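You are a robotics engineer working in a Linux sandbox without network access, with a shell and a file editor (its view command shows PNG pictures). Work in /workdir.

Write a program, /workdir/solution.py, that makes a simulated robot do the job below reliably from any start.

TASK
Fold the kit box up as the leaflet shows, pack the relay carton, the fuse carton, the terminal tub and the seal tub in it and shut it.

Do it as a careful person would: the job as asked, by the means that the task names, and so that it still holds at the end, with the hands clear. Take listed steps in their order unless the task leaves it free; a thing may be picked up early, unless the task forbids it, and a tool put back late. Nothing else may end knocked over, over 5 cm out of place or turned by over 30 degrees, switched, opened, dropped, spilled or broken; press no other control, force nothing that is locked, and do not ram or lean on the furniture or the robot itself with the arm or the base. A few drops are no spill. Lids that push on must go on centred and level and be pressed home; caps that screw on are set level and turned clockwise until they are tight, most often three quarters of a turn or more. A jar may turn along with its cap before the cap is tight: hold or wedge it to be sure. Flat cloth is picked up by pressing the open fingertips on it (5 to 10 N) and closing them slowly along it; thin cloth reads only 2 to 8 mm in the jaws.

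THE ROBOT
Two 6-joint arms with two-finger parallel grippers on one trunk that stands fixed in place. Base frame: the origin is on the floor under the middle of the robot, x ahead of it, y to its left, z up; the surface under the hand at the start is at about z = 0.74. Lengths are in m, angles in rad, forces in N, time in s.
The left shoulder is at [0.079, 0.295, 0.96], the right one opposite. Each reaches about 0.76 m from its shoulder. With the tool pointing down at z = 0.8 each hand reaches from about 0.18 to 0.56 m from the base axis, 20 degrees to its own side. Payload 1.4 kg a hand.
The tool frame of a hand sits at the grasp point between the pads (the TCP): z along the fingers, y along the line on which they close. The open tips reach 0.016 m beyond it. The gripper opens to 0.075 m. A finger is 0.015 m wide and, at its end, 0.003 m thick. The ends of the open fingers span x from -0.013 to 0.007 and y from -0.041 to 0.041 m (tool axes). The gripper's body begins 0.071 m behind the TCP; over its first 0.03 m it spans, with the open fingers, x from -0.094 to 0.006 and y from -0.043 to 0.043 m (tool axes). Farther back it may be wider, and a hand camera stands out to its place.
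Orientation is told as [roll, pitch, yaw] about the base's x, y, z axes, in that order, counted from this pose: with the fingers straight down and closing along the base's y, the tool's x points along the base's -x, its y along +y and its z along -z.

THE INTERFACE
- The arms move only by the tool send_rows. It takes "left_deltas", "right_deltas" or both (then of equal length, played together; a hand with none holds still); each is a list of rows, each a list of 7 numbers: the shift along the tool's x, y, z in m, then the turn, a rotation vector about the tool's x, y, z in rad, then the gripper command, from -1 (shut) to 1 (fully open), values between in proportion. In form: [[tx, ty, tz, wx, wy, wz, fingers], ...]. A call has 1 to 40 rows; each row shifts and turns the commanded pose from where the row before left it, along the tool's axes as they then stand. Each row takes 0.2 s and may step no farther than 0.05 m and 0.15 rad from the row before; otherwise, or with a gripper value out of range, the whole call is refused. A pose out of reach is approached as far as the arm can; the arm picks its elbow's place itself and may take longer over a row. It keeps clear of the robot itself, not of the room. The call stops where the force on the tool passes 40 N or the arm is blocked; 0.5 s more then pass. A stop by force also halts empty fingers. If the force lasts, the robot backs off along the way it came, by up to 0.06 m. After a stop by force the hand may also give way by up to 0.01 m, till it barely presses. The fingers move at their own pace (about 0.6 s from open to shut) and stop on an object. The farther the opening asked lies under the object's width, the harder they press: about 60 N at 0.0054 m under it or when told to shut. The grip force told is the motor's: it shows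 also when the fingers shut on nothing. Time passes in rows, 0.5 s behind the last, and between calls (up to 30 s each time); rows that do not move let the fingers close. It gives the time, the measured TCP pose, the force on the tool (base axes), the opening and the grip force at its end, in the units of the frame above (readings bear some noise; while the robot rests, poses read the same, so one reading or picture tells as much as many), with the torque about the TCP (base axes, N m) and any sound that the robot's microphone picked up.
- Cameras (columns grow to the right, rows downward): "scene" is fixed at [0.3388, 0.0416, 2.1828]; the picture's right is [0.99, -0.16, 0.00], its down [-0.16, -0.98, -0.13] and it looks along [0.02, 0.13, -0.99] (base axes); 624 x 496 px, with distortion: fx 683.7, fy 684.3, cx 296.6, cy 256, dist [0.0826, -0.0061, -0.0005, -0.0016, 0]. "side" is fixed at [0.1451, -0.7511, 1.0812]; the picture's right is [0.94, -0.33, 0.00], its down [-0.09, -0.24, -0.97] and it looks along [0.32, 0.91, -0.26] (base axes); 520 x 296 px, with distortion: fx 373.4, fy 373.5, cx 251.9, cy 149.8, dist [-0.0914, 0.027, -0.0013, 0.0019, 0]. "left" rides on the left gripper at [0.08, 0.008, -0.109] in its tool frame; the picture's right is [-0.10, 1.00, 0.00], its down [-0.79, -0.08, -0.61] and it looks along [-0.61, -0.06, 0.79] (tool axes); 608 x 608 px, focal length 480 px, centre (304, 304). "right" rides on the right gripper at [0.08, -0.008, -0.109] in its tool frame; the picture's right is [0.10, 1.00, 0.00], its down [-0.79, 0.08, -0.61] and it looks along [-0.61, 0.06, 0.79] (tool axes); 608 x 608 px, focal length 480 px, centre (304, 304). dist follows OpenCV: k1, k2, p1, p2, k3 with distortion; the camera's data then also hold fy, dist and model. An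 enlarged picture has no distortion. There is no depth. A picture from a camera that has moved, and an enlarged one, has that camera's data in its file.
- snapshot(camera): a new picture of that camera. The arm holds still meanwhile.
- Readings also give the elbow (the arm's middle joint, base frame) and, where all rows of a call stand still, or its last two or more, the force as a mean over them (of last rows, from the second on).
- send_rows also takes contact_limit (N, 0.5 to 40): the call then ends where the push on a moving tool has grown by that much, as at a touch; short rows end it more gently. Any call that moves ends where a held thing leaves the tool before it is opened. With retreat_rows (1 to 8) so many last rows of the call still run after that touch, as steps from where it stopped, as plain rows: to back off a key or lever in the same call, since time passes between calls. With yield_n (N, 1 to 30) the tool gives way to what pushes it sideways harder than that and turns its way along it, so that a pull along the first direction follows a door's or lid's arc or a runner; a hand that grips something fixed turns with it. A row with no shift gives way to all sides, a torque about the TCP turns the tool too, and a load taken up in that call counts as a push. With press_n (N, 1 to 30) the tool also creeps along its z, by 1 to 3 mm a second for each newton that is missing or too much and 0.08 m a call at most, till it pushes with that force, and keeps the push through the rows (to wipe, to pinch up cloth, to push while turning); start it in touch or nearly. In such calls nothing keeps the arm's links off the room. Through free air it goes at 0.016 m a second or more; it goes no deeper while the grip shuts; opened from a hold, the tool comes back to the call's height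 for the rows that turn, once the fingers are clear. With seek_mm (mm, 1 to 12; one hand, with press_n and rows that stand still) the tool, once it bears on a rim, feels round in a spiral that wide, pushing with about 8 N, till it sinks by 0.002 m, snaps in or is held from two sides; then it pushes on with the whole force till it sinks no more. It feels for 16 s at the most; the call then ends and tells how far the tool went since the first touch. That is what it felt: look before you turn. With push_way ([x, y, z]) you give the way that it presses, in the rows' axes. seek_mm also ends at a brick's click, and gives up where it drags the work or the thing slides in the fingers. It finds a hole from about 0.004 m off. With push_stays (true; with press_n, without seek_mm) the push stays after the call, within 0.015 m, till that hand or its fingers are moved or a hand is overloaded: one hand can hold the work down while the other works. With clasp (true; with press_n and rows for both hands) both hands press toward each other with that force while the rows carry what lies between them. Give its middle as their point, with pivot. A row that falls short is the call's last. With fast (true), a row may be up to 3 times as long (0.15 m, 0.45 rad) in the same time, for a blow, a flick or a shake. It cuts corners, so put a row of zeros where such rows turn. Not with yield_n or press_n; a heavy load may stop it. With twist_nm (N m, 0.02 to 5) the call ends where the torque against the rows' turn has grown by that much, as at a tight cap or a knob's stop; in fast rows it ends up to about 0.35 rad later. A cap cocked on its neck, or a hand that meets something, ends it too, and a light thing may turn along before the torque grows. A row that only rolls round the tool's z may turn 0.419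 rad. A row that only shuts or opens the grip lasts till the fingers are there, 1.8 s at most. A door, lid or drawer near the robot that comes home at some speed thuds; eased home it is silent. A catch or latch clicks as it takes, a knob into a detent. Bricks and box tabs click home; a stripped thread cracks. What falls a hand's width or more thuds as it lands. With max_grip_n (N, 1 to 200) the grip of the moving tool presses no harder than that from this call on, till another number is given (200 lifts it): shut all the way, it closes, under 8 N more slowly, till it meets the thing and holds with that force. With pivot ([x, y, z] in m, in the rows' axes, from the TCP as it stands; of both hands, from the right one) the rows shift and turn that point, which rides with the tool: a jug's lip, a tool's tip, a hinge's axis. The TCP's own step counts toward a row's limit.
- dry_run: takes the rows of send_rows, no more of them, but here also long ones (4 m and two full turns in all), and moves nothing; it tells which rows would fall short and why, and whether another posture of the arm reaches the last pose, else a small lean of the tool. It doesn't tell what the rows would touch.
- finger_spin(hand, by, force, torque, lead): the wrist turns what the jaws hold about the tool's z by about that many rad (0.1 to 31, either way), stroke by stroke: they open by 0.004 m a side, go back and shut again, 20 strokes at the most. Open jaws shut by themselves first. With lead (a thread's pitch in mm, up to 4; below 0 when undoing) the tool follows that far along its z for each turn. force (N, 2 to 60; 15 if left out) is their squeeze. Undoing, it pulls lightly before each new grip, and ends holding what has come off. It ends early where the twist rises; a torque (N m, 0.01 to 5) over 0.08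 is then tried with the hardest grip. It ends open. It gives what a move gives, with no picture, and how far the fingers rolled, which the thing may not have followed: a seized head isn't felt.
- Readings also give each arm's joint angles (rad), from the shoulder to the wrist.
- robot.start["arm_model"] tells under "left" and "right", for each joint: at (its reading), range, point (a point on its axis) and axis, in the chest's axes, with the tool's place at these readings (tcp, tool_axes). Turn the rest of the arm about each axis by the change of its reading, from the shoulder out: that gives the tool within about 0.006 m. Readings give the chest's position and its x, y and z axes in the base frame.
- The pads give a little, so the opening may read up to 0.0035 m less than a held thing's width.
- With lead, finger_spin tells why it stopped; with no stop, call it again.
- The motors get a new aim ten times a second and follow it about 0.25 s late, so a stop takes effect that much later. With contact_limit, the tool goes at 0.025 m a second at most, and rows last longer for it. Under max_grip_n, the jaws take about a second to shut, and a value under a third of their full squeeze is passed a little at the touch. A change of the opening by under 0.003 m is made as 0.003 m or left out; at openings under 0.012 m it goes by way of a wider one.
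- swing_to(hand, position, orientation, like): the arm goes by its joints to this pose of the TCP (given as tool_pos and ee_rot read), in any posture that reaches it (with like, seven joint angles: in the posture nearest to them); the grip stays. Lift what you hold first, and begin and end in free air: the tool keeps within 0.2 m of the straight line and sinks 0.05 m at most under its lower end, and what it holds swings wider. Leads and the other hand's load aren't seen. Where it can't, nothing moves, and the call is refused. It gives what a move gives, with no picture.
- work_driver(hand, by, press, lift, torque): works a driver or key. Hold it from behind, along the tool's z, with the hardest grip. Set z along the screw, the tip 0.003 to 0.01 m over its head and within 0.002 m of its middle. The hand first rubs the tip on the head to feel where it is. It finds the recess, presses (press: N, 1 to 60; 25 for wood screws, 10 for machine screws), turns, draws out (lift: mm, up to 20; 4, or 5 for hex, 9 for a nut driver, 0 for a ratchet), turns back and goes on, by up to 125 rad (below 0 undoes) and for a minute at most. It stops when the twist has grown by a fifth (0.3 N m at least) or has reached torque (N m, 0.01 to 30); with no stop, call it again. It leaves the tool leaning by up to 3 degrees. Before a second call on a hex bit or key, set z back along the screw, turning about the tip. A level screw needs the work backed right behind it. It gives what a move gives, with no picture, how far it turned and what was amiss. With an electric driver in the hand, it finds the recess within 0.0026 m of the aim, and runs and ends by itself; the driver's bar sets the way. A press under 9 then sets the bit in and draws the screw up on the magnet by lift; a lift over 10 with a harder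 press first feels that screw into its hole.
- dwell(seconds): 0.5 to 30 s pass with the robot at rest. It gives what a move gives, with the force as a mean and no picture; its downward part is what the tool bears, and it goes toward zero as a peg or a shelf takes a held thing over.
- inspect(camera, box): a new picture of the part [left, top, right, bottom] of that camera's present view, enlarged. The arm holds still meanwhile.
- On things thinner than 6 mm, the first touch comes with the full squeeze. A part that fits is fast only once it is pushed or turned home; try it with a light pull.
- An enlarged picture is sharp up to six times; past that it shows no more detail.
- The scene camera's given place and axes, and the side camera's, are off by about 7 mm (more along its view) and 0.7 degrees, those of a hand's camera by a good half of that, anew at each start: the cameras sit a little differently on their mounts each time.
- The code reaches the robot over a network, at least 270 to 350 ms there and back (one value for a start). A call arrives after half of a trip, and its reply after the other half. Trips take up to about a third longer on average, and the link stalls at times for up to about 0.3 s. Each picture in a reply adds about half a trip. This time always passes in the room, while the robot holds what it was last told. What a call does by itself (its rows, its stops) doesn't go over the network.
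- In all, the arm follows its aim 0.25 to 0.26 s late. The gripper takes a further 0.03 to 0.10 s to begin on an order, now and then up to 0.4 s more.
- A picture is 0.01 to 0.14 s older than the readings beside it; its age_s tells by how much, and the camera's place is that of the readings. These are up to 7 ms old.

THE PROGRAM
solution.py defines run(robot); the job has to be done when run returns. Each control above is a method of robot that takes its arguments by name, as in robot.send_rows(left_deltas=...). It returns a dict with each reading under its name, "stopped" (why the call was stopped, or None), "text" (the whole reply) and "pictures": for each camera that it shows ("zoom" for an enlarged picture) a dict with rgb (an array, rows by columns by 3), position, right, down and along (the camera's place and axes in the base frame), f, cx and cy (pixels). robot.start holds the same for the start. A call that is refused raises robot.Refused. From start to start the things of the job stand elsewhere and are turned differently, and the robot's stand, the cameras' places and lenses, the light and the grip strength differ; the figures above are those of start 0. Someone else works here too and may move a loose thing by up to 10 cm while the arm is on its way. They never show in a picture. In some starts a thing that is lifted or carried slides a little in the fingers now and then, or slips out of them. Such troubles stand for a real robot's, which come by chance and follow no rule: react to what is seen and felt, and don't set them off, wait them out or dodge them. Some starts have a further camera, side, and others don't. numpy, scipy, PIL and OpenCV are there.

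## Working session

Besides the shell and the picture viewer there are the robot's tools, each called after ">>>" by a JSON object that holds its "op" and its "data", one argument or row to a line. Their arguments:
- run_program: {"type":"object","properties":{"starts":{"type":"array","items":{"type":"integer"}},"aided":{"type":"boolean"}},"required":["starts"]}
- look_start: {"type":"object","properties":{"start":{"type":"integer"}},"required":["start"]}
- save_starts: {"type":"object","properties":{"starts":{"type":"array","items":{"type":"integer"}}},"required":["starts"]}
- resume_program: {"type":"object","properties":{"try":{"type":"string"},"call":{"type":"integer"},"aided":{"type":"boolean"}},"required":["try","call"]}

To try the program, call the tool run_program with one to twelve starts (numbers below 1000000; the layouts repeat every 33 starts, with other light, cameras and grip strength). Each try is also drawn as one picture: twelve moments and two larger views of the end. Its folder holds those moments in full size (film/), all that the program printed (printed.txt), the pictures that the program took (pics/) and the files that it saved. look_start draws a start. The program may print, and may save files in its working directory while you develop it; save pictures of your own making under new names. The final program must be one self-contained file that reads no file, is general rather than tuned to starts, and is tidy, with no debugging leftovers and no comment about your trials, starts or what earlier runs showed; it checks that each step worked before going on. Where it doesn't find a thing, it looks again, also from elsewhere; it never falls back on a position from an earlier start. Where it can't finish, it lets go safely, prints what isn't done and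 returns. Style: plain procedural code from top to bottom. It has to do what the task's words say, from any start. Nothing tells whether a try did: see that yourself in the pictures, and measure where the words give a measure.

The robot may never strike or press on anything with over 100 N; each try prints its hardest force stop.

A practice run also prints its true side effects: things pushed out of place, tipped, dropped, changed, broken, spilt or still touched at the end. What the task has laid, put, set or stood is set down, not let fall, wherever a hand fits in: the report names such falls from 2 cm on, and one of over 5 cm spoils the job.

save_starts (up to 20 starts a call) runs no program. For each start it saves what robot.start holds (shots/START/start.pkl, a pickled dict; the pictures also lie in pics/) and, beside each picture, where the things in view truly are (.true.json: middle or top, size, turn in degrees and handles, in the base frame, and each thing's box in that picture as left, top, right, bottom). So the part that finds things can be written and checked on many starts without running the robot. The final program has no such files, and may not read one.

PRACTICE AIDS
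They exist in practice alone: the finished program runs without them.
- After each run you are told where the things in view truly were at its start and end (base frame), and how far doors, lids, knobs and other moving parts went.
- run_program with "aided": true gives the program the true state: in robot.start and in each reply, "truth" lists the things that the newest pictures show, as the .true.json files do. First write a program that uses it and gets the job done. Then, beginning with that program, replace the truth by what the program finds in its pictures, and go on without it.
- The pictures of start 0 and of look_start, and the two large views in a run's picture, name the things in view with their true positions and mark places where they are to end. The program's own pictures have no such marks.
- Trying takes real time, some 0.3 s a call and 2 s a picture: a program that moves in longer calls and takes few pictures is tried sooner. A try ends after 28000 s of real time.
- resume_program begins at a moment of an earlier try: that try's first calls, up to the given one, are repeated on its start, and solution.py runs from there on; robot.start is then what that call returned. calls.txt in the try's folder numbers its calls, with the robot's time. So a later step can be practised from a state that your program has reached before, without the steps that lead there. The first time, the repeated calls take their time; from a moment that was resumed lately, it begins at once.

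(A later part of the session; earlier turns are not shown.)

```bash
cd /workdir; sed -n 405,632p dev/core.py
```

```text
def hands_mask(camera, picture, C):
    mask = np.zeros(picture['rgb'].shape[:2], np.uint8)
    for hand in HANDS:
        parts = gripper_parts(S.now[hand + '_gripper_width'])
        for part in parts[:1] + parts[3:] if hand == camera else parts:
            X = apply(tool(hand), part)
            depth = (X - C[:3, 3]) @ C[:3, 2]
            if depth.min() > 0.01:
                hull = cv2.convexHull(project(picture, C, X).round().astype(np.int32))
                cv2.fillConvexPoly(mask, hull, 1)
                cv2.polylines(mask, [hull], True, 1, int(2 + 0.004 * picture['f'] / depth.mean()))
    return mask > 0


def sample(image, points):
    return map_coordinates(image, [points[..., 1], points[..., 0]], order=1, mode='nearest')


def card_mask(red, blue, light):
    return (red > 0.06) & (red < 0.5) & (blue < -0.15) & (blue > -0.75) & (light > 0.25)


def bench_mask(red, blue, light):
    return (abs(red + 0.25) < 0.14) & (abs(blue + 0.18) < 0.16) & (light > 0.5)


def on_box(picture, C, mask):
    """Those patches of a mask that the box overlaps, as it is estimated."""
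    _, labels = cv2.connectedComponents(mask.astype(np.uint8))
    X = rim_in_room(panel_frames(box_pose(), S.x[FOLDS]))
    u = project(picture, C, X[(X - C[:3, 3]) @ C[:3, 2] > 0.02]).round().astype(int)
    u = u[((u >= 0) & (u < mask.shape[::-1])).all(1)]
    return mask & np.isin(labels, labels[u[:, 1], u[:, 0]])


def card_edges(camera, picture, C):
    """Points, to a fraction of a pixel, where card meets bench, and the normals that point off the card."""
    image, red, blue, light = hues(camera, picture)
    card = on_box(picture, C, card_mask(red, blue, light))
    warm = (cv2.GaussianBlur(red, (0, 0), 0.7) > 0).astype(np.uint8)
    ys, xs = np.nonzero(warm - cv2.erode(warm, np.array([[0, 1, 0], [1, 1, 1], [0, 1, 0]], np.uint8)))
    smooth = cv2.GaussianBlur(np.clip(red, -0.25, 0.25), (0, 0), 1.3)
    n = -unit(np.stack([cv2.Sobel(smooth, -1, 1, 0)[ys, xs], cv2.Sobel(smooth, -1, 0, 1)[ys, xs]], 1))
    u = np.stack([xs, ys], 1) + 0.5 * n
    dull = (red < -0.08) & (np.hypot(red + 0.25, blue + 0.18) < 0.3)
    keep = ((sample(card * 1.0, u - 3 * n) > 0.5) & (sample(dull * 1.0, u + 3 * n) > 0.5) & (sample(dull * 1.0, u + 6 * n) > 0.5)
            & ~hands_mask(camera, picture, C)[ys, xs] & (u > 4).all(1) & (u < np.array(red.shape[::-1]) - 5).all(1))
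    u, n = u[keep][::2], n[keep][::2]
    steps = np.arange(-3, 3.1, 0.5)
    profile = sample(image[..., 0] - image[..., 1] * np.exp(S.cast.get(camera, (0,))[0] - 0.25),
                     u[:, None] + steps[None, :, None] * n[:, None])
    share = ((profile - profile[:, -1:]) / np.maximum(profile[:, :1] - profile[:, -1:], 1)).clip(0, 1)
    return u + (0.5 * share.sum(1) - 3.25)[:, None] * n, n


def outline_in_view(picture, C, F):
    """The box's silhouette: points in the room, their panels, their pixels and their normals in the picture."""
    eye, R, X = C[:3, 3], F[RIM_PANEL, :3, :3], rim_in_room(F)
    N, Z = np.einsum('nij,nj->ni', R, RIM_NORMAL), R[:, :, 2]
    view = eye - X
    X = X - Z * (CARD / 2 * np.sign((view * Z).sum(1) * (view * N).sum(1)))[:, None]
    along = np.cross(Z, N)
    out = unit(np.cross(along, view))
    out *= np.sign((out * N).sum(1))[:, None]
    u = project(picture, C, X)
    size = np.array(picture['rgb'].shape[1::-1])
    k = np.nonzero((u > -80).all(1) & (u < size + 80).all(1) & (-view @ C[:3, 2] > 0.03))[0]
    k = k[np.isinf(first_hit(F, eye, X[k] + 0.0005 * out[k]))]
    n = unit(project(picture, C, X[k] + MM * along[k]) - u[k])[:, ::-1] * [1, -1]
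    n *= np.sign(((project(picture, C, X[k] + MM * out[k]) - u[k]) * n).sum(1))[:, None]
    return X[k], RIM_PANEL[k], u[k], n


def edge_rows(picture, C, F, X, panel, n, J_camera):
    """How far each edge point moves along its normal with each estimated figure."""
    g = np.stack([((project(picture, C, X + 1e-5 * e) - project(picture, C, X)) * n).sum(1) / 1e-5 for e in np.eye(3)], 1)
    H = -np.c_[g, np.cross(X - C[:3, 3], g)] @ J_camera
    H[:, BOX] = np.c_[g, np.cross(X - F[0, :3, 3], g)]
    for i in range(1, len(NAMES)):
        arm = X - apply(F[i], CREASE_AT[i])
        H[:, 5 + i] = CARRIED_BY[panel, i] * (np.cross(arm, g) @ (F[i, :3, :3] @ CREASE_AXIS[i]))
    return H


def match_view(camera, picture, edges, x, reaches):
    """Pull the estimate onto the edges of one picture. Gives it, its covariance and the share of edges explained."""
    points, normals = edges
    prior = np.linalg.inv(S.P + 1e-14 * np.eye(len(x)))
    J_camera = camera_jacobian(camera, picture, x)
    info, good = prior, np.zeros(len(points))
    for reach in reaches:
        C, F = camera_pose(camera, picture, x), panel_frames(box_pose(x), x[FOLDS])
        X, panel, u, n = outline_in_view(picture, C, F)
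        if len(X) < 5 or len(points) < 5:
            return x, S.P, 0.0
        pixel = picture['f'] * MM / ((X - C[:3, 3]) @ C[:3, 2])
        bend = 2 * max(reach, 3) * np.median(pixel)
        far, k = cKDTree(np.c_[u, bend * n]).query(np.c_[points, bend * normals])
        miss = ((points - u[k]) * n[k]).sum(1)
        scale = np.maximum(reach * pixel[k], 1.0)
        near = far < 2.5 * scale + 1.5 * pixel[k] + 0.2 * bend
        H = edge_rows(picture, C, F, X, panel, n, J_camera)[k]
        noise = (0.4 ** 2 + (0.25 * pixel[k]) ** 2 + (0.15 * scale) ** 2) * (4 + 4 * pixel[k])
        step = np.zeros(len(x))
        for _ in range(3):
            good = near / (1 + ((miss - H @ step) / scale) ** 2) ** 2
            info = prior + (H.T * (good / noise)) @ H
            step = np.linalg.solve(info, (H.T * (good / noise)) @ miss + prior @ (S.x - x))
        x = x + step
    P = np.linalg.inv(info)
    return x, (P + P.T) / 2, good.mean()


def absorb(camera, picture, wary=1):
    """Update the estimate from a picture's edges; the less sure it is, the farther and the more often they are sought."""
    C, F = camera_pose(camera, picture, S.x), panel_frames(box_pose(), S.x[FOLDS])
    edges = card_edges(camera, picture, C)
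    X, panel, _, n = outline_in_view(picture, C, F)
    if len(X) < 20 or len(edges[0]) < 40:
        return False
    H = edge_rows(picture, C, F, X, panel, n, camera_jacobian(camera, picture, S.x))
    doubts = np.sqrt(((H @ S.P) * H).sum(1)) * ((X - C[:3, 3]) @ C[:3, 2]) / picture['f'] / MM
    reach = np.clip(2.5 * np.percentile(doubts, 70), 5, 20) * wary
    reaches = list(np.geomspace(reach, 1.0, int(3.5 * np.log(reach)))) + [0.8, 0.8]
    best = match_view(camera, picture, edges, S.x, reaches)
    for _ in range(int(reach / 3)):
        if best[2] < 0.72:
            guess = S.rng.multivariate_normal(S.x, S.P, check_valid='ignore')
            best = max(best, match_view(camera, picture, edges, guess, reaches), key=lambda match: match[2])
    S.last_fit = best[2], len(edges[0]), reach  #dev
    if best[2] > 0.4:
        S.x, S.P = best[:2]
    return best[2] > 0.4


def take(camera):
    reply = S.robot.snapshot(camera=camera)
    note(reply)
    return reply['pictures'][camera]


def take_close(centre, radius):
    """An enlarged picture from the scene camera of the place about a point."""
    whole = S.scene
    C = camera_pose('scene', whole, S.x)
    u = project(whole, C, np.asarray(centre, float))
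    half = radius * whole['f'] / np.linalg.norm(centre - C[:3, 3])
    size = np.array(whole['rgb'].shape[1::-1])
    half = np.minimum(half * size / size.min(), size / 2)
    u = np.clip(u, half, size - half)
    reply = S.robot.inspect(camera='scene', box=[int(v) for v in np.r_[u - half, u + half]])
    note(reply)
    return reply['pictures']['zoom']


CELL = 0.003
PLAN = np.stack([*np.meshgrid(np.arange(-80, 360) * CELL, np.arange(-220, 220) * CELL), np.full((440, 440), TABLE)], -1)


def plan_view(camera, picture, image):
    """An image that goes with a picture, laid out on the bench's plan: rows run along y and columns along x."""
    u = project(picture, camera_pose(camera, picture, S.x), PLAN).clip(-9, 9999).astype(np.float32)
    return cv2.remap(image.astype(np.float32), u, None, cv2.INTER_LINEAR)


def free_spots(camera, picture):
    """Points of the bench about which the picture shows it bare."""
    bench = (plan_view(camera, picture, bench_mask(*hues(camera, picture)[1:])) > 0.5).astype(np.uint8)
    room = cv2.distanceTransform(cv2.medianBlur(bench, 3), cv2.DIST_L2, 5) * CELL
    return PLAN[::6, ::6][room[::6, ::6] > 0.036]


def survey(picture):
    """Find the bench's front edge and the foot of the leaflet's stand."""
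    _, red, blue, light = hues('scene', picture)
    X = PLAN

    def plan(mask):
        return (plan_view('scene', picture, mask) > 0.5).astype(np.uint8)
    share = plan(bench_mask(red, blue, light) & (light > 0.65))[20:-20].mean(0)
    rise = np.convolve(np.minimum(share, 0.6 * share.max()), [1] * 13 + [-1] * 13, 'same') * (abs(X[0, :, 0] - 0.23) < 0.22)
    S.edge = X[0, rise.argmax(), 0] - CELL / 2
    pale = plan((abs(red - 0.05) < 0.14) & (blue > -0.25) & (light > 1.0)) * ((X[..., 0] > 0.38) & (abs(X[..., 1]) < 0.45))
    pale = cv2.morphologyEx(cv2.morphologyEx(pale, cv2.MORPH_CLOSE, np.ones((3, 3))), cv2.MORPH_OPEN, np.ones((3, 3)))
    count, labels, stats, _ = cv2.connectedComponentsWithStats(pale)
    if count > 1 and stats[1:, cv2.CC_STAT_AREA].max() > 700:
        board = X[labels == 1 + stats[1:, cv2.CC_STAT_AREA].argmax()]
        turns = np.arange(-40, 41) * DEG
        depths = [board @ rz(turn)[:, 0] for turn in turns]
        R = rz(turns[np.argmax([(depth < depth.min() + 0.012).sum() for depth in depths])])
        behind, along = (board @ R)[:, :2].T
        S.stand = frame(R, R @ [behind.min(), along[behind < behind.min() + 0.035].min(), TABLE])


def stand_gaps(points):
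    """How far points are from the leaflet's stand, whose board leans back from its foot."""
    behind, along, up = apply(inv(S.stand), points).T
    return np.hypot(np.maximum(-along, 0), np.maximum(0.45 * up - 0.89 * behind, 0))


def evidence(camera, picture):
    """Lines of sight past the box: the eye, their ends, whether they show card or bench, and the area (mm2) of each."""
    C = camera_pose(camera, picture, S.x)
    _, red, blue, light = hues(camera, picture)
    pixel = picture['f'] * MM / np.linalg.norm(S.x[:3] - C[:3, 3])
    stride, free = int(3 * pixel) + 1, ~hands_mask(camera, picture, C)
    card, bench = (cv2.erode((mask & free).astype(np.uint8), np.ones((int(5 * pixel) | 1,) * 2))[::stride, ::stride] > 0
                   for mask in (on_box(picture, C, card_mask(red - 0.06, blue + 0.1, light)), bench_mask(red, blue, light)))
    v, u = np.nonzero(card | bench)
    rays = np.c_[(np.c_[u, v] * stride + 0.5 - [picture['cx'], picture['cy']]) / picture['f'], np.ones(len(u))] @ C[:3, :3].T
    ends = C[:3, 3] + rays * (TABLE - C[2, 3]) / np.minimum(rays[:, 2:], -0.01)
    near = (np.linalg.norm(ends - S.x[:3], axis=1) < 0.45) & (stand_gaps(ends) > 0.01) & (ends[:, 0] > S.edge - 0.1)
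    return C[:3, 3], ends[near], card[v, u][near], (stride / pixel) ** 2


def contradiction(x, eye, ends, card, area):
    """The area (mm2) that shows card where an estimate has bench, or bench where it has card."""
    F, aside = panel_frames(box_pose(x), x[FOLDS]), rz(x[5]) @ [0.0012, 0.0012, 0]
    one, other = (np.isfinite(first_hit(F, eye, ends + d)) != card for d in (aside, -aside))
    return area * (one & other).sum()


def guess_folds(names, sights):
    """Try each of these folds at all angles, and expect it where the picture contradicts it least."""
    for name in names * min(len(names), 2):
        costs = {}
        for degrees in (fold(name), *range(0, 121, 8)):
            x = S.x.copy()
```

```bash
cd /workdir; sed -n 1,280p dev/steps.py
```

```text
import core
from core import *


def step(hand, place, stance, width=0, pad=None, force=(0, 0, 0)):
    """A step in the box's axes (mm, degrees, N) as told for the right hand; the left hand's is its mirror image.

    With pad (a bearing), the place is not the middle between the tips but the tip of the finger on that side.
    """
    R = attitude(*stance)
    aside = 0 if pad is None else np.sign(R[:, 1] @ [cos(pad), sin(pad), 0]) * width / 2
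    place = np.array(place) - aside * R[:, 1]
    mirror = np.diag([SIGN[hand], 1, 1])
    return Step(at(*mirror @ place, mirror @ R @ np.diag([1, SIGN[hand], 1])), width, rz(S.x[5]) @ mirror @ force)


def wait(seconds):
    note(S.robot.dwell(seconds=seconds))
    core.trace('wait')  #dev


def hold_floor(hand, x, y, press=16, stance=(-90, 0, 28), check=True):
    high = max(18, (present(hand).pose[2, 3] - TABLE) / MM)
    follow({hand: [step(hand, (x, y, z), stance) for z in (high, 18)]})
    if check:
        look_before(hand)
    follow({hand: [step(hand, (x, y, 3), stance, force=(0, 0, -f)) for f in (0, press)]}, 0.04)


def lift_hand(hand, z=85):
    M, width, _ = present(hand)
    follow({hand: [Step(M, width), Step(shifted(M, UP * max(TABLE + z * MM - M[2, 3], 0)), width)]})


def stand_by(hand):
    lift_hand(hand)
    travel(hand, step(hand, (170, 0, 85), (-90, 0, 15)))
    anchor(hand)


def edge_point(radius, angle, bite, lean):
    """Distance out and height of a fingertip whose pad bears on the edge of a flap (mm)."""
    slope = min(lean, 90 - angle)
    return (radius * cos(angle) + 1.5 * sin(angle) - bite * sin(slope),
            1.5 + radius * sin(angle) - 1.5 * cos(angle) - bite * cos(slope))


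def reached(hand):
    """Where the fingertips are, in the terms of step()."""
    return (inv(box_place()) @ core.tip(hand))[:3, 3] / MM * [SIGN[hand], 1, 1]


def prise_side(hand, grip=13):
    def P(x, z, force=(0, 0, 0)):
        return step(hand, (x, 0, z), (-90, 0, 6), 36, 0, force)
    follow({hand: [P(140, 70), P(137, 9)]})
    look_before(hand)
    follow({hand: [P(135, 0, (0, 0, -4)), P(129, 0, (-grip, 0, -4))]}, 0.03, rest=2)
    for z in range(15, 40, 3):
        follow({hand: [P(129, z, (-grip, 0, 0))]}, 0.02, rest=0)
        if reached(hand)[2] > 22:
            break
    x, _, z = reached(hand) + [18, 0, 0]
    follow({hand: [P(x, z), P(x, 62), P(142, 62), P(142, 9)]}, 0.1)


def push_side(hand):
    def P(angle, push):
        lean = np.interp(angle, (20, 90, 150), (25, 15, 5))
        out, z = edge_point(43, angle, np.interp(angle, (5, 60, 110), (3, 7, 10)), lean)
        rise = min(lean, 90 - angle)
        return step(hand, (86.5 + out, 0, max(z, 0)), (-90, 0, lean), 36, 0, (-push * cos(rise), 0, push * sin(rise)))
    follow({hand: [step(hand, (x, 0, 0), (-90, 0, 25), 36, 0, (-f, 0, -3)) for x, f in ((139, 0), (129, 7))]}, 0.03, rest=2)
    follow({hand: [P(a, np.interp(a, (20, 45, 70, 120, 135, 150), (8, 4, 3, 3, 5, 9))) for a in range(10, 151, 10)]}, 0.035)
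    wait(25)
    back = [P(a, 0) for a in range(135, 65, -15)]
    follow({hand: back + [step(hand, (108, 0, 70), (-90, 0, 15), 36, 0)]}, 0.05)
    expect(hand[0] + 'side', 85, 6)
    expect(hand[0] + 'fe', -6, 8)
    expect(hand[0] + 'be', -6, 8)


def turn_ear(hand, end, last=132):
    """Swing the front (end -1) or back (end 1) ear inward."""
    def P(angle, z=22, push=0):
        c, s = cos(angle), sin(angle)
        stance = (min(90 - angle, 45), 10, 18) if end < 0 else (-90, -40, 20)
        return step(hand, (90 - 36 * s + 6 * c, end * (63.2 + 36 * c + 6 * s), z), stance, force=(-push * c, -push * end * s, 0))
    follow({hand: [P(-25, 80), P(-25)]})
    look_before(hand)
    follow({hand: [P(angle, push=1) for angle in np.linspace(0, last, 10)]}, 0.04)
    wait(10)
    follow({hand: [P(last - 30), P(last - 60), P(last - 65, 80)]}, 0.06)
    expect(hand[0] + ('fe' if end < 0 else 'be'), 82, 8)


def raise_side(hand):
    hold_floor(OTHER[hand], 34, 0, 20)
    if fold(hand[0] + 'side') < 10:
        prise_side(hand)
    push_side(hand)


def turn_ears(hand):
    """Swing both ears of one side inward, and look at them with the other hand's camera."""
    ears = {1: hand[0] + 'be', -1: hand[0] + 'fe'}
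    hold_floor(OTHER[hand], 34, 0)
    for end, name in ears.items():
        if fold(name) < 72:
            turn_ear(hand, end)
    stand_by(hand)
    lift_hand(OTHER[hand])
    follow({OTHER[hand]: [step(OTHER[hand], (70, 0, 100), (-10, -60, 15), 75)]})
    look(OTHER[hand], *ears.values())


def stance2(camera, sideways, back):
    """A stance from a lean to the hand's own side and a lean toward the front of the box."""
    return camera, np.arctan2(-back, sideways) / DEG, np.hypot(sideways, back)


def on_blank(name, place, **folds):
    """A point of a panel (mm, as told on the flat blank) and the panel's axes, in the box's axes, at these folds."""
    angles = S.x[FOLDS].copy()
    for key, degrees in folds.items():
        angles[NAMES.index(key) - 1] = degrees * DEG
    F = panel_frames(frame(p=(0, 0, CARD / 2)), angles)[NAMES.index(name)]
    return apply(F, np.array(place) * MM) / MM, F[:3, :3]


def posed(hand, place, R, width, force=(0, 0, 0)):
    mirror = np.diag([SIGN[hand], 1, 1])
    return Step(at(*mirror @ place, mirror @ R @ np.diag([1, SIGN[hand], 1])), width, rz(S.x[5]) @ mirror @ force)


def pinch(hand, name, place, bearing, camera, width, back_off=0, force=(0, 0, 0), **folds):
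    """A step with the jaws about a panel's faces, the fingers pointing along a bearing of the flat blank."""
    point, axes = on_blank(name, (*place, 0), **folds)
    z = np.array([cos(bearing), sin(bearing), 0])
    x = camera * np.cross(UP, z)
    R = axes @ np.stack([x, np.cross(z, x), z], 1)
    return posed(hand, point - back_off * R[:, 2], R, width, force)


def put_estimate(place):
    S.x[:2], S.x[5] = place[:2, 3], np.arctan2(place[1, 0], place[0, 0])


def shift_box(hand, place):
    """Carry the pinched box to another place."""
    grip = inv(box_place()) @ present(hand).pose
    put_estimate(place)
    follow({hand: [Step(place @ grip, 0)]}, 0.05, 0.3)
    box_may_have_moved(0.003, 0.02)


def on_wall(hand, z, width):
    return step(hand, (87, 5, z), stance2(-90, 0, 8), width)


def take_wall(hand):
    travel(hand, on_wall(hand, 85, 30), on_wall(hand, 55, 30))
    look_before(hand)
    follow({hand: [on_wall(hand, 22, 30)]}, 0.08)
    set_grip(hand, 0)


def slip_under(hand, beside, under):
    follow({hand: [beside._replace(pose=shifted(beside.pose, UP * 0.08)), beside, under]}, 0.1)


BESIDE_ROLL = stance2(-45, 33, -6)


def raise_front():
    """Tilt the tray by a back ear, lay the flat front panels on a finger of the other hand, and bend them up with that."""
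    def on_ear(z, width, tilt=0):
        there, pivot = step('right', (-52, 63.5, z), stance2(0, 28, 0), width), box_place() @ frame(p=(0.0865, 0.0665, 0))
        return there._replace(pose=pivot @ frame(ry(tilt * DEG) @ rx(-0.2 * tilt * DEG)) @ inv(pivot) @ there.pose)

    def under(front=0, out=0, push=0):
        R, width = rx(-0.4 * front * DEG) @ attitude(*stance2(-90, 63, 2)), np.interp(front, (0, 50), (42, 70))
        point, _ = on_blank('inner', (60 + out, -151, -1.5 - np.interp(front, (0, 75), (11, 27))), front=front, top=0, inner=0)
        point[2] = max(point[2], 5)
        return posed('left', point + np.sign(R[2, 1]) * R[:, 1] * width / 2, R, width, push * np.array([-0.3, sin(front), cos(front)]))
    travel('right', on_ear(85, 30), on_ear(58, 30))
    look_before('right')
    follow({'right': [on_ear(18, 30)]}, 0.08)
    set_grip('right', 0)
    follow({'right': [on_ear(20, 0, 9)]}, 0.05)
    slip_under('left', under(out=48), under())
    settle(['left'], 0.003, 2)
    follow({'right': [on_ear(18, 0, 4)]}, 0.05)
    set_grip('right', 26)
    follow({'right': [on_ear(62, 26, 4)]})
    hold_floor('right', 16, 8, 22, BESIDE_ROLL, False)
    follow({'left': [under(a, 0, f) for a, f in ((12, 4), (25, 4.5), (40, 3.5), (55, 3), (75, 3))]}, 0.05)
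    wait(5)
    follow({'left': [under(55), under(35), under(26), under(26, 56)]}, 0.06)
    expect('front', 33, 10)
    follow({'left': [step('left', (110, -140, 70), stance2(-10, 25, 10), 30)]})
    look('left', 'front')


def roll_point(front, top, inner, bite, lean):
    """Where a fingertip bears on the outside of the inner wall near its edge, and the slope of that contact."""
    angles = np.cumsum([front, top, inner])
    slope = min(lean, 90 - angles[2])
    y = -66.5 - cos(angles) @ [43, 6.9, 39.8] - 1.5 * sin(angles[2]) + bite * sin(slope)
    z = 1.5 + sin(angles) @ [43, 6.9, 39.8] - 1.5 * cos(angles[2]) - bite * cos(slope)
    return y, z, slope


def work(hand, goal, way, most, lag):
    """Go to a step, pushing harder and harder one way while the fingertips lag (mm). Gives whether they get there."""
    way = rz(S.x[5]) @ way
    for extra in range(0, most + 1, 2):
        follow({hand: [goal._replace(force=goal.force + extra * way)]}, 0.04, rest=2)
        if (goal.pose - tip(hand))[:3, 3] @ way < lag * MM:
            return True
    return False


ROLL = [  # front, top, inner, lean, opening, push
    (28, 7, 6, 25, 0, 4), (42, 7, 6, 25, 0, 3), (58, 6, 5, 22, 0, 2.5), (75, 6, 5, 18, 14, 2.5), (90, 8, 7, 12, 24, 3),
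    (92, 18, 14, 8, 32, 7), (92, 32, 12, 6, 36, 6), (92, 48, 10, 6, 42, 5), (92, 68, 9, 10, 46, 5), (91, 85, 12, 14, 46, 8)]
FOLD_DOWN = [  # height of the outer fingertip, opening, lean, downward push
    (35, 39, 14, 6), (28, 39, 8, 8), (24, 37, 3, 6), (20, 31, 0, 4), (17, 24, 0, 2), (17, 18, 0, 0)]


def roll_front(hand):
    """Push the front wall upright and on over its top, till the inner wall lies level over the tray."""
    def P(front, top, inner, lean, width=0, push=0, off=0, x=29):
        y, z, slope = roll_point(*np.maximum([front, top, inner], [fold('front'), fold('top'), fold('inner')]), 13, lean - 10)
        return step(hand, (x, y - 3 * max(cos(slope), 0) - off, max(z, 3)), stance2(0, 30 - 0.5 * lean, lean), width, 90,
                    (0, push * cos(slope), push * sin(slope)))
    beside = P(0, 0, 0, 20, off=22, x=150)
    follow({hand: [beside._replace(pose=shifted(beside.pose, UP * 0.03)), P(0, 0, 0, 22, off=22, x=90), P(0, 0, 0, 25, off=18)]})
    look_before(hand)
    if fold('front') < 15:
        raise Lost('the front wall lies flat')
    follow({hand: [P(0, 0, 0, 25)] + [P(*row) for row in ROLL[:6] if row[0] > fold('front')]}, 0.04)
    if not work(hand, P(*ROLL[6]), [0, 1, 0], 6, 10):
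        return False
    follow({hand: [P(*row) for row in ROLL[7:]]}, 0.04)
    return work(hand, P(*ROLL[-1]), -UP, 6, 6) and reached(hand)[1] > -72


def on_front(hand, z, width, lean=0, down=0, back=0, y=-68):
    """The outer finger on the outside of the front wall."""
    return step(hand, (30, y, z), stance2(0, 30 - 0.5 * max(lean, 0), lean), width, -90, (0, back, -down))


def straddle_front(hand):
    """Stand a front wall that is curled already upright with the outer finger, the inner one over the inner wall."""
    def P(front, off=0, up=0, push=0):
        point, _ = on_blank('front', (30, -100, -1.5), front=front)
        return on_front(hand, point[2] + up, 48, 28, back=push, y=point[1] - off)
    follow({hand: [P(fold('front'), 20, 60), P(fold('front'), 20)]})
    follow({hand: [P(front, push=2.5) for front in np.linspace(fold('front'), 90, 4)]}, 0.04)
    return True


def fold_down(hand):
    """Press the inner wall down into the tray with the inner finger, while the outer one backs the front wall."""
    return all(work(hand, on_front(hand, z, width, lean, down, 3), -UP, 16, 5) for z, width, lean, down in FOLD_DOWN)


def lock_front(hand):
    """Squeeze the inner wall to the front wall, then ease the grip while the other hand presses the tabs home."""
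    def about(z, back, width=0):
        return step(hand, (30, -60 - (z > 20) * 3, z), stance2(0, 30, back), width)

    def on_top(z, push=0):
        return step(other, (52, -62, z), stance2(-80, 36, 0), force=(0, 0, -push))
    other = OTHER[hand]
    for k in range(3):
        set_grip(hand, 0, max_grip_n=200)
        for back in (3, 6, 9, 12):
            follow({hand: [about(17, back)]}, 0.03, 0.2, rest=2)
```

```bash
cd /workdir; sed -n 280,540p dev/steps.py
```

```text
            follow({hand: [about(17, back)]}, 0.03, 0.2, rest=2)
            if S.now[hand + '_gripper_width'] < 0.0115:
                break
        if S.now[hand + '_gripper_width'] < 0.006:
            break
        follow({hand: [about(17, 0)]}, 0.03, 0.2)
        if k == 0:
            follow({other: [step(other, (x, 14, z), BESIDE_ROLL) for x, z in ((33, 3), (56, 60))] + [on_top(62), on_top(56)]}, 0.1)
            settle([other], 0.0015, 2)
        for squeeze in (16, 10, 6):
            follow({other: [on_top(47), on_top(47, 6)]}, 0.03)
            follow({hand: [about(17, 0)]}, rest=4, max_grip_n=squeeze)
            follow({other: [on_top(46, 20)]}, rest=5)
            if 'click' in S.heard:
                break
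        follow({other: [on_top(47), on_top(57)]})
        if 'click' in S.heard:
            break
        set_grip(hand, 20)
    if S.width[other] == 0 and reached(other)[2] > 30:
        follow({other: [step(other, (90, -62, 85), stance2(-80, 36, 0))]})
    return 'click' in S.heard


def fold_front(hand='left'):
    S.heard = ''
    hold_floor(OTHER[hand], 33, 14, 20, BESIDE_ROLL)
    folds = {'front': 45}
    if (straddle_front if fold('top') + fold('inner') > 85 else roll_front)(hand):
        folds = {'front': 52, 'top': 54, 'inner': max(fold('inner'), 4)}
        if fold_down(hand):
            folds = {'front': 90, 'top': 84, 'inner': 95} if lock_front(hand) else {'front': 52, 'top': 52, 'inner': 56}
    M, width, _ = present(hand)
    follow({hand: [Step(M, width), Step(M, max(width, 36)), Step(shifted(M, rz(S.x[5]) @ [0, -0.015, 0.05]), max(width, 36))]},
           0.06, max_grip_n=200)
    for name, degrees in folds.items():
        expect(name, degrees, 2 if 'click' in S.heard else 6)
    for name in ('rside', 'lside', 'rfe', 'lfe') * ('click' in S.heard):
        expect(name, 90, 1.5)


def raise_lid(place):
    def under(back=0, lid=0, out=0, push=0):
        angle = back + lid
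        point, _ = on_blank('lid', (96 + out, np.interp(angle, (30, 90), (168, 196)), -1.5), back=back, lid=lid)
        point += [0, 7 * sin(angle), -18 * max(cos(angle), 0)]
        point[2] = max(point[2], 2)
        return step('right', point, stance2(-90, 52, 12), 0, force=(0, -push * sin(angle), push * cos(angle)))
    take_wall('left')
    follow({'left': [on_wall('left', 57, 0)]}, 0.05)
    shift_box('left', place)
    slip_under('right', under(out=45), under())
    follow({'left': [on_wall('left', 26, 0)]}, 0.05)
    set_grip('left', 30)
    follow({'left': [on_wall('left', 70, 30)]})
    hold_floor('left', 32, -12, 18, stance2(20, 26, 14), False)
    follow({'right': [under(b, 5, 0, f) for b, f in ((10, 3), (20, 3), (35, 2), (50, 1.5), (65, 1.5), (80, 1.5), (92, 2))]}, 0.05)
    follow({'right': [under(91, a, 0, f) for a, f in ((15, 4), (28, 4), (40, 3))]}, 0.05)
    wait(10)
    follow({'right': [under(b, a) for b, a in ((75, 30), (60, 24), (45, 15))] + [under(42, 12, 45)]}, 0.06)
    expect('back', 48, 6)
    expect('lid', 20, 6)


def sloped(slope):
    """The folds of back wall and lid when the lid is drawn from its rest to this slope."""
    extra = slope - fold('back') - fold('lid')
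    return {'back': fold('back') + 0.6 * extra, 'lid': fold('lid') + 0.4 * extra}


def take_lid(hand, name, place, bearing, upright=86):
    """Put the open jaws about a panel of the leaning lid, draw the lid upright with them and shut them."""
    def P(slope, width, back_off=0):
        there, held = (pinch(hand, name, place, bearing, 1, width, **sloped(s), **{name: 0}).pose for s in (slope, upright))
        R = rz(-SIGN[hand] * 0.45 * (upright - slope) * DEG) @ held[:3, :3]
        return Step(frame(R, there[:3, 3] - back_off * MM * R[:, 2]), width)
    leaning = fold('back') + fold('lid')
    follow({hand: [P(leaning - 2, 60, 55)]})
    look_before(hand)
    follow({hand: [P(leaning - 2, 60), P((leaning + upright) / 2, 44), P(upright, 16)]}, 0.07)
    set_grip(hand, 0)
    for panel, degrees in sloped(upright).items():
        expect(panel, degrees, 2)


def on_wing(hand, wing, width=0, back_off=0):
    return pinch(hand, 'rwing', (100, 176), 204, 1, width, back_off, **sloped(86), rwing=wing)


def on_flap(hand, width=0, back_off=0, flap=0, slope=86, place=(52, 220), bearing=215):
    return pinch(hand, 'flap', place, bearing, 1, width, back_off, **sloped(slope), flap=flap)


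def astride(hand, x, front, width, push=0):
    """The jaws astride the upright lid's side edge, the front pad this far before the lid."""
    middle, _ = on_blank('lid', (x, 164, front - width / 2), **sloped(86))
    there = posed(hand, middle, np.eye(3), width, (-push, 0, 0))
    return there._replace(pose=frame(on_wing(hand, 0).pose[:3, :3], there.pose[:3, 3]))


def twist_wing(hand, last=113):
    """Pinch a wing and twist it inward as far as the hand can."""
    follow({hand: [on_wing(hand, 0, 40, 45), on_wing(hand, 0, 40), on_wing(hand, 0, 14)]}, 0.08)
    set_grip(hand, 0)
    follow({hand: [on_wing(hand, a) for a in np.linspace(0, last, 9)]}, 0.05, 0.4, rest=15)
    follow({hand: [on_wing(hand, a) for a in (96, 80, 64)]}, 0.05, 0.4)
    set_grip(hand, 24)
    follow({hand: [on_wing(hand, 64, 24, 36), on_wing(hand, 34, 30, 38), astride(hand, 130, 22, 38)]}, 0.08)


def lay_wing_over(hand):
    """Slide the jaws over the lid's edge, so that they lay the wing over against the lid. Gives whether they get there."""
    follow({hand: [astride(hand, 130, 22, 38), astride(hand, 104, 22, 38)]}, 0.08)
    settle([hand], 0.0015, 3)
    follow({hand: [astride(hand, 92, 22, 38), astride(hand, 79, 22, 38, 1.5)]}, 0.03)
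    follow({hand: [astride(hand, 70, 22, 30, 2), astride(hand, 50, 22, 26, 2.5)]}, 0.03, rest=2)
    there = reached(hand)[0] < 68
    if there:
        settle([hand], 0.004, 2)
        follow({hand: [astride(hand, 48, 11, 12.5, 1)]}, 0.03)
        wait(5)
    follow({hand: [astride(hand, 50, 38, 42), astride(hand, 100, 38, 56), astride(hand, 132, 38, 56)]}, 0.05)
    return there


def fold_wing(hand):
    name = hand[0] + 'wing'
    twist_wing(hand)
    for _ in range(3):
        there = lay_wing_over(hand)
        expect(name, 92, 5)
        look('scene', name)
        if there and fold(name) > 82:
            return


def hand_over_flap(hand, back_off, **grasp):
    follow({hand: [on_flap(hand, 30, back_off, **grasp), on_flap(hand, 30, 0, **grasp), on_flap(hand, 14, 0, **grasp)]}, 0.08)
    set_grip(hand, 0)
    set_grip(OTHER[hand], 30)
    follow({OTHER[hand]: [on_flap(OTHER[hand], 30, 70)]}, 0.08)


def fold_flap(hand, last=120):
    def P(flap, slope, width=0, back_off=0):
        return on_flap(hand, width, back_off, flap, slope, (50, 257), 229)
    follow({hand: [P(a, np.interp(a, (0, 20, 120), (86, 80, 41))) for a in np.linspace(0, last, 12)]}, 0.05, 0.4)
    wait(8)
    follow({hand: [P(last * 0.8, 54), P(last * 0.58, 64)]}, 0.05, 0.4)
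    set_grip(hand, 18)
    follow({hand: [P(last * 0.58, 64, 18, 50)]}, 0.06)
    expect('flap', 0.58 * last, 8)
    expect('back', 41, 6)
    expect('lid', 20, 6)


def fold_wings_and_flap():
    hold_floor('left', 32, -12, 18, stance2(20, 26, 14))
    take_lid('right', 'flap', (52, 220), 215)
    lift_hand('left')
    follow({'left': [step('left', (170, 0, 100), (-60, 0, 40))]})
    fold_wing('left')
    hand_over_flap('left', 62)
    fold_wing('right')
    hand_over_flap('right', 38, place=(50, 257), bearing=229)
    follow({'left': [step('left', (170, 0, 120), (-20, 0, 40))]})
    hold_floor('left', 36, -12, 18, stance2(20, 27, 14), False)
    fold_flap('right')


def on_lid(hand, back, lid, push=0, x=60, along=75, clear=0):
    slope = back + lid
    point, axes = on_blank('lid', (x, 109.8 + along, -1.5 - clear - np.interp(slope, (100, 180), (7, 2))), back=back, lid=lid)
    return step(hand, point, stance2(-90, np.interp(slope, (100, 180), (52, 35)), 12), force=push * axes[:, 2])


def on_corner(hand, gape, flap, wider=0, above=0, push=0):
    """The open jaws astride the fold between lid and flap, one fingertip on each."""
    folds = {'back': 90, 'lid': 90 - gape, 'flap': flap}
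    upper, _ = on_blank('lid', (20, 208, -1.5), **folds)
    lower, axes = on_blank('flap', (20, 254, -1.5), **folds)
    across = upper - lower
    return step(hand, (upper + lower) / 2 + UP * above, stance2(0, 18, np.arctan2(across[2], across[1]) / DEG),
                np.linalg.norm(across) + wider, force=push * axes[:, 2] - 1.2 * UP * (above == 0))


def spread_walls():
    """Push the side walls outward, as far as their ears let them, to make room for the wings."""
    def both(*steps):
        return {hand: [step(hand, (x, -18, z), stance2(-90, 12, 6), force=(push, 0, 0)) for x, z, push in steps] for hand in HANDS}
    follow(both((73, 85, 0), (73, 58, 0)))
    for hand in HANDS:
        look_before(hand)
    follow(both((73, 33, 0), (79, 33, 0), (79, 33, 5)), 0.04, rest=6)
    follow(both((76, 33, 0), (76, 58, 0), (110, 85, 0)), 0.06)


def on_roll(z, width, y=-63, back=0):
    return step('left', (45, y, z), stance2(0, 12, back), width)


def swing_lid():
    """Push the lid over, while the other hand holds the box at first. Gives whether its wings go in between the walls."""
    back, lid = fold('back'), fold('lid')
    follow({'left': [on_roll(85, 34), on_roll(60, 34)],
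            'right': [on_lid('right', back, lid, x=140, clear=15), on_lid('right', back, lid, clear=15)]}, 0.1)
    look_before('left')
    follow({'left': [on_roll(32, 34)]}, 0.06)
    set_grip('left', 0)
    follow({'right': [on_lid('right', b, a, f) for b, a, f in ((back, lid, 0), (60, 22, 0.5), (75, 25, 0.8), (86, 27, 1))]}, 0.05)
    set_grip('left', 30)
    follow({'left': [on_roll(56, 30, back=15), on_roll(60, 30, -115, 15)]}, 0.1)
    follow({'right': [on_lid('right', 90, a, 2.2) for a in (36, 47, 59)]}, 0.05, rest=2)
    lag = (reached('right') - on_blank('lid', (60, 184.8, -5), back=90, lid=59)[0]) @ [0, sin(31), cos(31)]
    expect('back', 90, 1)
    expect('lid', 59 - 0.76 * lag, 5)
    box_may_have_moved(0.003, 0.03)
    if look('left', 'lid') and fold('lid') > 50:
        return True
    way = [on_lid('right', b, a) for b, a in ((90, 42), (80, 30), (60, 24))]
    follow({'right': way + [on_lid('right', 49, 23, x=x, clear=15) for x in (60, 140)]}, 0.05)
    expect('back', 49, 5)
    expect('lid', 23, 5)
    return False


def tuck_flap():
    """Bend the flap in behind the front wall, with a finger behind the box, and press the lid down."""
    def behind(x, y, z, push=0):
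        return step('right', (x, y, z), stance2(-72, 46, -7), force=(0, -push, 0))

    def pressing(gape, width, lean, push=0):
        point, _ = on_blank('lid', (20, 208, -1.5), back=90, lid=90 - gape)
        return step('left', point, stance2(0, 18, lean), width, 90, (0, 0, -push))
    follow({'right': [on_lid('right', 90, 59, 2.2)]}, 0.05)
    settle(['right'], 0.003, 2)
    follow({'left': [on_roll(125, 40, -115, 10), on_corner('left', 32, 70, 6, 25), on_corner('left', 32, 70, 6, 4)]}, 0.1)
    follow({'left': [on_corner('left', 26, 70, 4)]}, 0.04)
    follow({'right': [on_lid('right', 90, 58, clear=15), behind(70, 92, 75), behind(40, 92, 14), behind(-8, 88, 10)]}, 0.1)
    follow({'right': [behind(-8, 75, 10)]}, 0.03)
    tuck = (25, 80, 1.2), (25, 90, 2.7), (25, 100, 4.2), (24, 108, 5.2), (17, 108, 5.2), (11, 104, 4.5)
    follow({'left': [on_corner('left', gape, flap, push=f) for gape, flap, f in tuck],
            'right': [behind(-8, 75, 10, max(f - 2, 0)) for _, _, f in tuck]}, 0.02)
    follow({'left': [pressing(10, 35, 20, 2), pressing(6, 32, 10, 3), pressing(0, 31, 0, 4), pressing(0, 31, 0, 6)],
            'right': [behind(-8, 75, 10)]}, 0.03)
    wait(10)
    follow({'left': [pressing(0, 31, 0), pressing(25, 31, 0)], 'right': [behind(-8, 88, 10), behind(60, 92, 60)]}, 0.03)
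    for name, degrees in (('back', 88), ('lid', 92), ('flap', 86)):
        expect(name, degrees, 4)
    stand_by('right')
    follow({'left': [step('left', (130, -20, 85), stance2(-10, 22, 5), 75)]})
    look('left', 'lid', 'back')
```

```bash
cd /workdir; cat dev/moves.py dev/main.py dev/go.py
```

```text
import core
from core import *
from steps import *
from items import *

# ---------------------------------------------------------------- bringing the box where the arms can work on it

VIEWS = [  # place of the fingertips (mm) and stance from which a hand's camera looks at the blank
    ((60, 30, 130), (-60, -30, 15)), ((60, 40, 90), (-100, 0, 25)), ((60, 10, 110), (-10, -90, 10)),
    ((100, 20, 50), (-80, 0, 35)), ((40, 60, 60), (-50, -60, 15))]
PLACES = {  # for each part of the job, places for the box (x, y, yaw), from the one that the arms reach best
    'sides': [(0.437, -0.025, -92), (0.435, -0.04, -94), (0.4, -0.07, -98), (0.385, -0.12, -101), (0.33, -0.2, -110)],
    'front': [(0.437, -0.025, -92), (0.435, -0.04, -94), (0.435, -0.11, -95), (0.43, -0.17, -99)],
    'lid': [(0.385, 0, -92), (0.37, -0.06, -95), (0.34, -0.12, -95), (0.32, -0.18, -95)],
    'wings': [(0.385, 0, -92), (0.37, -0.04, -95), (0.33, -0.06, -90), (0.3, -0.1, -90)],
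}
BLANK = RIM_POINT[::5]
TAKEN_UP = {  # points that the box and the hands reach on the leaflet's side
    'sides': np.vstack([BLANK, [-0.17, 0.18, 0.085]]), 'front': BLANK, 'lid': BLANK,
    'wings': np.array([(x, 0.135, 0.05) for x in np.linspace(-0.34, 0.1, 20)])}
MIDDLE = frame(p=(0, 0.055, 0))
GRIPS = [  # two points of the blank's edge (mm) with their outward bearings, and the force that squeezes them
    (((129.3, 45), 0), ((-129.3, 45), 180), 6), (((129.3, 50), 0), ((-129.3, -25), 180), 6),
    (((129.3, -25), 0), ((-129.3, 50), 180), 6), (((0, 267.3), 90), ((0, -156.2), -90), 5),
    (((50, 267.3), 90), ((-48, -159.2), -90), 5), (((-50, 267.3), 90), ((48, -159.2), -90), 5)]


def calibrate(hand, count):
    """Look at the flat blank from several sides, to learn where the hand and its camera truly are."""
    middle = box_place() @ MIDDLE
    upright = place_of(min(middle[0, 3] - 0.055, 0.43), np.clip(middle[1, 3], -0.2, 0.2), -90)
    seen = 0
    for k, (place, stance) in enumerate(VIEWS * 2):
        M = upright @ inv(box_place()) @ step(hand, place, stance).pose
        while joint_room(hand, M) < 0.25 and np.linalg.norm((M[:3, 3] - SHOULDER[hand])[:2]) > 0.33:
            M = shifted(M, 0.01 * unit((SHOULDER[hand] - M[:3, 3]) * [1, 1, 0]))
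        while stand_gaps(hand_points(M, 75)).min() < 0.05:
            M = shifted(M, [-0.01, 0, 0])
        if joint_room(hand, M) < 0.1 or room_gap(hand_points(M, 75)) < 0.03:
            continue
        travel(hand, Step(M, 75), speed=0.22)
        if not S.calibrated[hand]:
            absorb_fingertips(hand, take(hand))
        if look(hand):
            seen, S.calibrated[hand] = seen + 1, S.calibrated[hand] or seen > 0
        elif k % 2:
            withdraw(hand)
            locate()
        if seen == count:
            return withdraw(hand)
    raise Unfinished("the %s hand's camera could not make out the blank" % hand)


def locate(*doubtful, earlier=None):
    """Find the box from above and read these folds afresh; if need be, search the bench for it, also as folded earlier."""
    box_may_have_moved(0.006, 0.04)
    if look('scene', *doubtful):
        return
    withdraw(*HANDS)
    x, P = S.x.copy(), S.P.copy()
    for turn in (30, 60, 180):
        for folds in [x[FOLDS]] if earlier is None else [x[FOLDS], earlier]:
            S.x, S.P = x.copy(), P.copy()
            S.x[FOLDS] = folds
            search_box(turn)
            if look('scene', *doubtful):
                return
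    raise Unfinished('the box could not be made out')


def outline_gap(B):
    """How far the flat blank would be from the leaflet's stand at this place."""
    return stand_gaps(apply(B, BLANK)).min()


def best_place(part):
    """The place for a part of the job that the arms reach best, on the bench and clear of the leaflet."""
    for A, B in zip(PLACES[part], PLACES[part][1:]):
        for x, y, yaw in np.linspace(A, B, 8):
            x = max(x, S.edge + (0.07 if part == 'wings' else 0.075))
            if part in ('sides', 'front') and x > 0.42 and 0.142 < x - S.edge < 0.178:
                x = S.edge + (0.142 if S.edge > 0.278 else 0.178)
            place = place_of(x, y, yaw)
            if stand_gaps(apply(place, TAKEN_UP[part])).min() > 0.018:
                return place
    return place


def is_at(place, far=0.012, angle=4):
    return all(np.less(apart(box_place(), place), (far, angle * DEG)))


def way_to(place):
    """Places by which the flat blank gets to a place, giving way to the leaflet's stand as it turns."""
    A, B = box_place() @ MIDDLE, place @ MIDDLE
    far, angle = apart(A, B)
    way = []
    for s in np.linspace(0, 1, int(max(far / 0.015, angle / 0.1)) + 2):
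        M = between(A, B, s) @ inv(MIDDLE)
        while 0 < s < 1 and outline_gap(M) < min(0.015, outline_gap(box_place())):
            M = shifted(M, S.stand[:3, :3] @ [-0.002, -0.003, 0])
        way.append(M)
    return way


def on_edge(edge, tilt, out=0, z=0, force=(0, 0, 0)):
    """The outer finger's pad at a point of the blank's edge, the hand leant by tilt along that edge."""
    (x, y), bearing = edge
    along = min((bearing - 90, bearing + 90), key=lambda b: cos(b + S.x[5] / DEG))
    outward, aside = (np.array([cos(b), sin(b), 0]) for b in (bearing, along))
    lean = 8 * outward + tilt * aside
    stance = along, np.arctan2(lean[1], lean[0]) / DEG, np.linalg.norm(lean)
    return step('right', np.array([x, y, z + 6 * sin(abs(tilt))]) + out * outward, stance, 36, bearing, force)


def longest_hold(hand, edge, way):
    """For how many places of a way a hand can keep its pad on this edge, and with what tilt."""
    best = 0, 0
    for tilt in (0, 14, 28):
        held = inv(box_place()) @ on_edge(edge, tilt).pose
        fits = [joint_room(hand, shifted(B @ held, 0.03 * UP)) > 0.15 and room_gap(hand_points(B @ held, 36)) > 0.02 for B in way]
        count = (fits + [False]).index(False) * (apply(box_place(), [*np.array(edge[0]) * MM, 0])[0] > S.edge + 0.02)
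        best = max(best, (count, tilt), key=lambda b: b[0])
    return best


def carry_blank(way):
    """Squeeze the flat blank between a finger of each hand and carry it along a way as far as they can."""
    best = (1,)
    for one, other, squeeze in GRIPS:
        for edges in ({'left': one, 'right': other}, {'left': other, 'right': one}):
            holds = {hand: longest_hold(hand, edges[hand], way) for hand in HANDS}
            best = max(best, (min(hold[0] for hold in holds.values()), edges, holds, squeeze), key=lambda b: b[0])
    if len(best) == 1:
        raise Unfinished('the blank could not be brought within reach')
    count, edges, holds, squeeze = best
    core.trace('carry %d of %d %s %s' % (count, len(way), edges, holds))  #dev

    def both(*steps):
        paths = {}
        for hand in HANDS:
            inward = unit(np.r_[np.subtract(edges[OTHER[hand]][0], edges[hand][0]), 0])
            paths[hand] = [on_edge(edges[hand], holds[hand][1], out, z, push * inward - down * UP) for out, z, push, down in steps]
        return paths
    for hand in HANDS:
        travel(hand, *both((10, 55, 0, 0), (10, 30, 0, 0))[hand])
        look_before(hand)
    follow(both((9, 8, 0, 0), (7, 0, 0, 4)), 0.05)
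    follow(both((0, 0, squeeze, 3)), 0.02, rest=2)
    follow(both((0, 0, squeeze, 0), (0, 10, squeeze, 0)), 0.03)
    paths = {hand: [] for hand in HANDS}
    for B in way[1:count]:
        put_estimate(B)
        for hand, path in both((0, 10, squeeze, 0)).items():
            paths[hand] += path
    follow(paths, 0.05, 0.25)
    settle(HANDS, 0.004, 2)
    follow(both((0, 1, squeeze, 0), (0, 1, 0, 0), (10, 2, 0, 0)), 0.04)
    follow(both((12, 45, 0, 0)))
    box_may_have_moved(0.01, 0.06)


def lay_out():
    """Bring the flat blank to its place for folding, with the other things out of the way."""
    for _ in range(9):
        places = [best_place(part) for part in PLACES]
        way = way_to(places[0])
        make_room(way + places)
        locate()
        if is_at(places[0]):
            return
        try:
            carry_blank(way_to(places[0]))
        except Lost:
            release(*HANDS)
        withdraw(*HANDS)
        locate()
    raise Unfinished('the blank could not be brought within reach')


def move_by_wall(place):
    """Pinch a side wall and draw the box to a place."""
    hand = 'right' if min(S.x[1], place[1, 3]) < -0.03 else 'left'
    take_wall(hand)
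    follow({hand: [on_wall(hand, 30, 0)]}, 0.05)
    shift_box(hand, place)
    follow({hand: [on_wall(hand, 23, 0)]}, 0.05)
    set_grip(hand, 30)
    follow({hand: [on_wall(hand, 85, 30)]})
import core
from core import *
from steps import *
from items import *
from moves import *

# ---------------------------------------------------------------- the job


def attempt(what, action, done, *doubtful):
    """Do a step, and again if need be, until the box is seen to be as it should."""
    for _ in range(3):
        if done():
            return
        core.trace('BEGIN ' + what)  #dev
        earlier = S.x[FOLDS].copy()
        try:
            action()
        except Lost:
            core.trace('LOST')  #dev
            release(*HANDS)
        for hand in HANDS:
            stand_by(hand)
        locate(*doubtful, earlier=earlier)
    if not done():
        raise Unfinished(what + ' did not work')


def bring_to(part):
    place = best_place(part)
    attempt('moving the box', lambda: move_by_wall(place), lambda: is_at(place, 0.018, 5))


def look_round():
    withdraw(*HANDS)
    survey(take('scene'))
    search_box(180)
    locate()
    for hand in HANDS:
        calibrate(hand, 4)
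    locate()
    survey(take('scene'))


def make_ready():
    lay_out()
    for hand in HANDS:
        calibrate(hand, 3)
    for hand in HANDS:
        stand_by(hand)


def fold_sides():
    for hand in ('right', 'left'):
        side = hand[0] + 'side'
        attempt('raising the %s wall' % hand, lambda: raise_side(hand), lambda: fold(side) > 76, side)
    for hand in HANDS:
        attempt('turning the %s ears in' % hand, lambda: turn_ears(hand), lambda: min(fold(hand[0] + 'fe'), fold(hand[0] + 'be')) > 72)


def close_front():
    def lift_and_roll():
        bring_to('front')
        attempt('raising the front wall', raise_front, lambda: fold('front') > 17)
        bring_to('front')
        fold_front()
    attempt('rolling the front wall', lift_and_roll, lambda: 'click' in S.heard and fold('front') > 80, 'front', 'top', 'inner')


def stand_lid():
    attempt('raising the lid', lambda: raise_lid(best_place('lid')), lambda: fold('back') + fold('lid') > 55, 'back')
    bring_to('wings')


def fold_lid():
    attempt('folding the wings and the flap', fold_wings_and_flap, lambda: fold('flap') > 40, 'rwing', 'lwing', 'flap')


def pack_all():
    withdraw(*HANDS)
    for _ in range(14):
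        locate()
        missing = [name for name in ITEMS if not (find_item(name) and packed(name))]
        if not missing:
            return
        pack(missing[0])
    raise Unfinished('the %s could not be packed' % ' and the '.join(missing))


def close_box():
    def shut():
        bring_to('wings')
        for hand in HANDS:
            stand_by(hand)
        spread_walls()
        if swing_lid():
            tuck_flap()
    attempt('shutting the lid', shut, lambda: fold('back') + fold('lid') > 174, 'lid', 'rwing', 'lwing')
    withdraw(*HANDS)


STAGES = [
    ('finding the blank', look_round), ('laying it out', make_ready), ('folding the sides and the ears', fold_sides),
    ('locking the front wall', close_front), ('raising the lid', stand_lid), ('folding the wings and the flap', fold_lid),
    ('packing the box', pack_all), ('shutting the box', close_box)]


def carry_out(stage):
    """Do a stage; where a hand runs into something, let go, find the box again and take the stage up once more."""
    for _ in range(2):
        try:
            return stage()
        except Lost:
            core.trace('LOST STAGE')  #dev
            release(*HANDS)
            withdraw(*HANDS)
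            locate()
    stage()


def run(robot):
    begin(robot)
    for k, (_, stage) in enumerate(STAGES):
        try:
            carry_out(stage)
        except (Unfinished, Lost, robot.Refused) as trouble:
            print('Stopped: %s. Not done: %s.' % (trouble, ', '.join(what for what, _ in STAGES[k:])))
            with contextlib.suppress(Lost, robot.Refused):
                release(*HANDS)
                withdraw(*HANDS)
            return
    print('The box is folded, packed and shut.')
"""development driver: stages with checkpoints"""
from dbg import *
import dbg, main, traceback, glob, subprocess
def find_ck(robot):
    t=robot.start['clock']
    out=subprocess.run('grep -H CHECKPOINT /workdir/runs/0[6-9]*/log.txt /workdir/runs/[1-9]*/log.txt',shell=True,capture_output=True,text=True).stdout
    best=None
    for l in out.splitlines():
        w=l.split(); 
        if abs(float(w[w.index('clock')+1])-t)<4:
            p=os.path.dirname(l.split(':')[0])+'/ck_%s.pkl'%w[2]; st=pickle.load(open(p,'rb'))[1]
            if 'left_tool_pos' not in robot.start or np.allclose(st['now']['left_tool_pos'],robot.start['left_tool_pos'],atol=1e-3): best=p,w[2]
    return best
def go(robot,last=None,first=None,ck=None):
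    names=[f.__name__ for _,f in main.STAGES]; k=0
    if ck: load(robot,glob.glob('/workdir/runs/'+ck)[0]); k=names.index(first)
    elif robot.start['clock']>1:
        p,name=find_ck(robot); load(robot,p); k=names.index(first or name)+(first is None); log('FROM',p)
    else: begin(Wrap(robot))
    try:
        for _,f in main.STAGES[k:names.index(last)+1 if last else 99]:
            main.carry_out(f); log('STAGE',f.__name__,status([])); save(f.__name__)
        print('done',status([]))
    except Unfinished as e: log('UNFINISHED',e); print('UNFINISHED',e); release(*HANDS); withdraw(*HANDS)
    except Exception: log('CRASH',traceback.format_exc()); print('CRASH',traceback.format_exc()[-300:])
```

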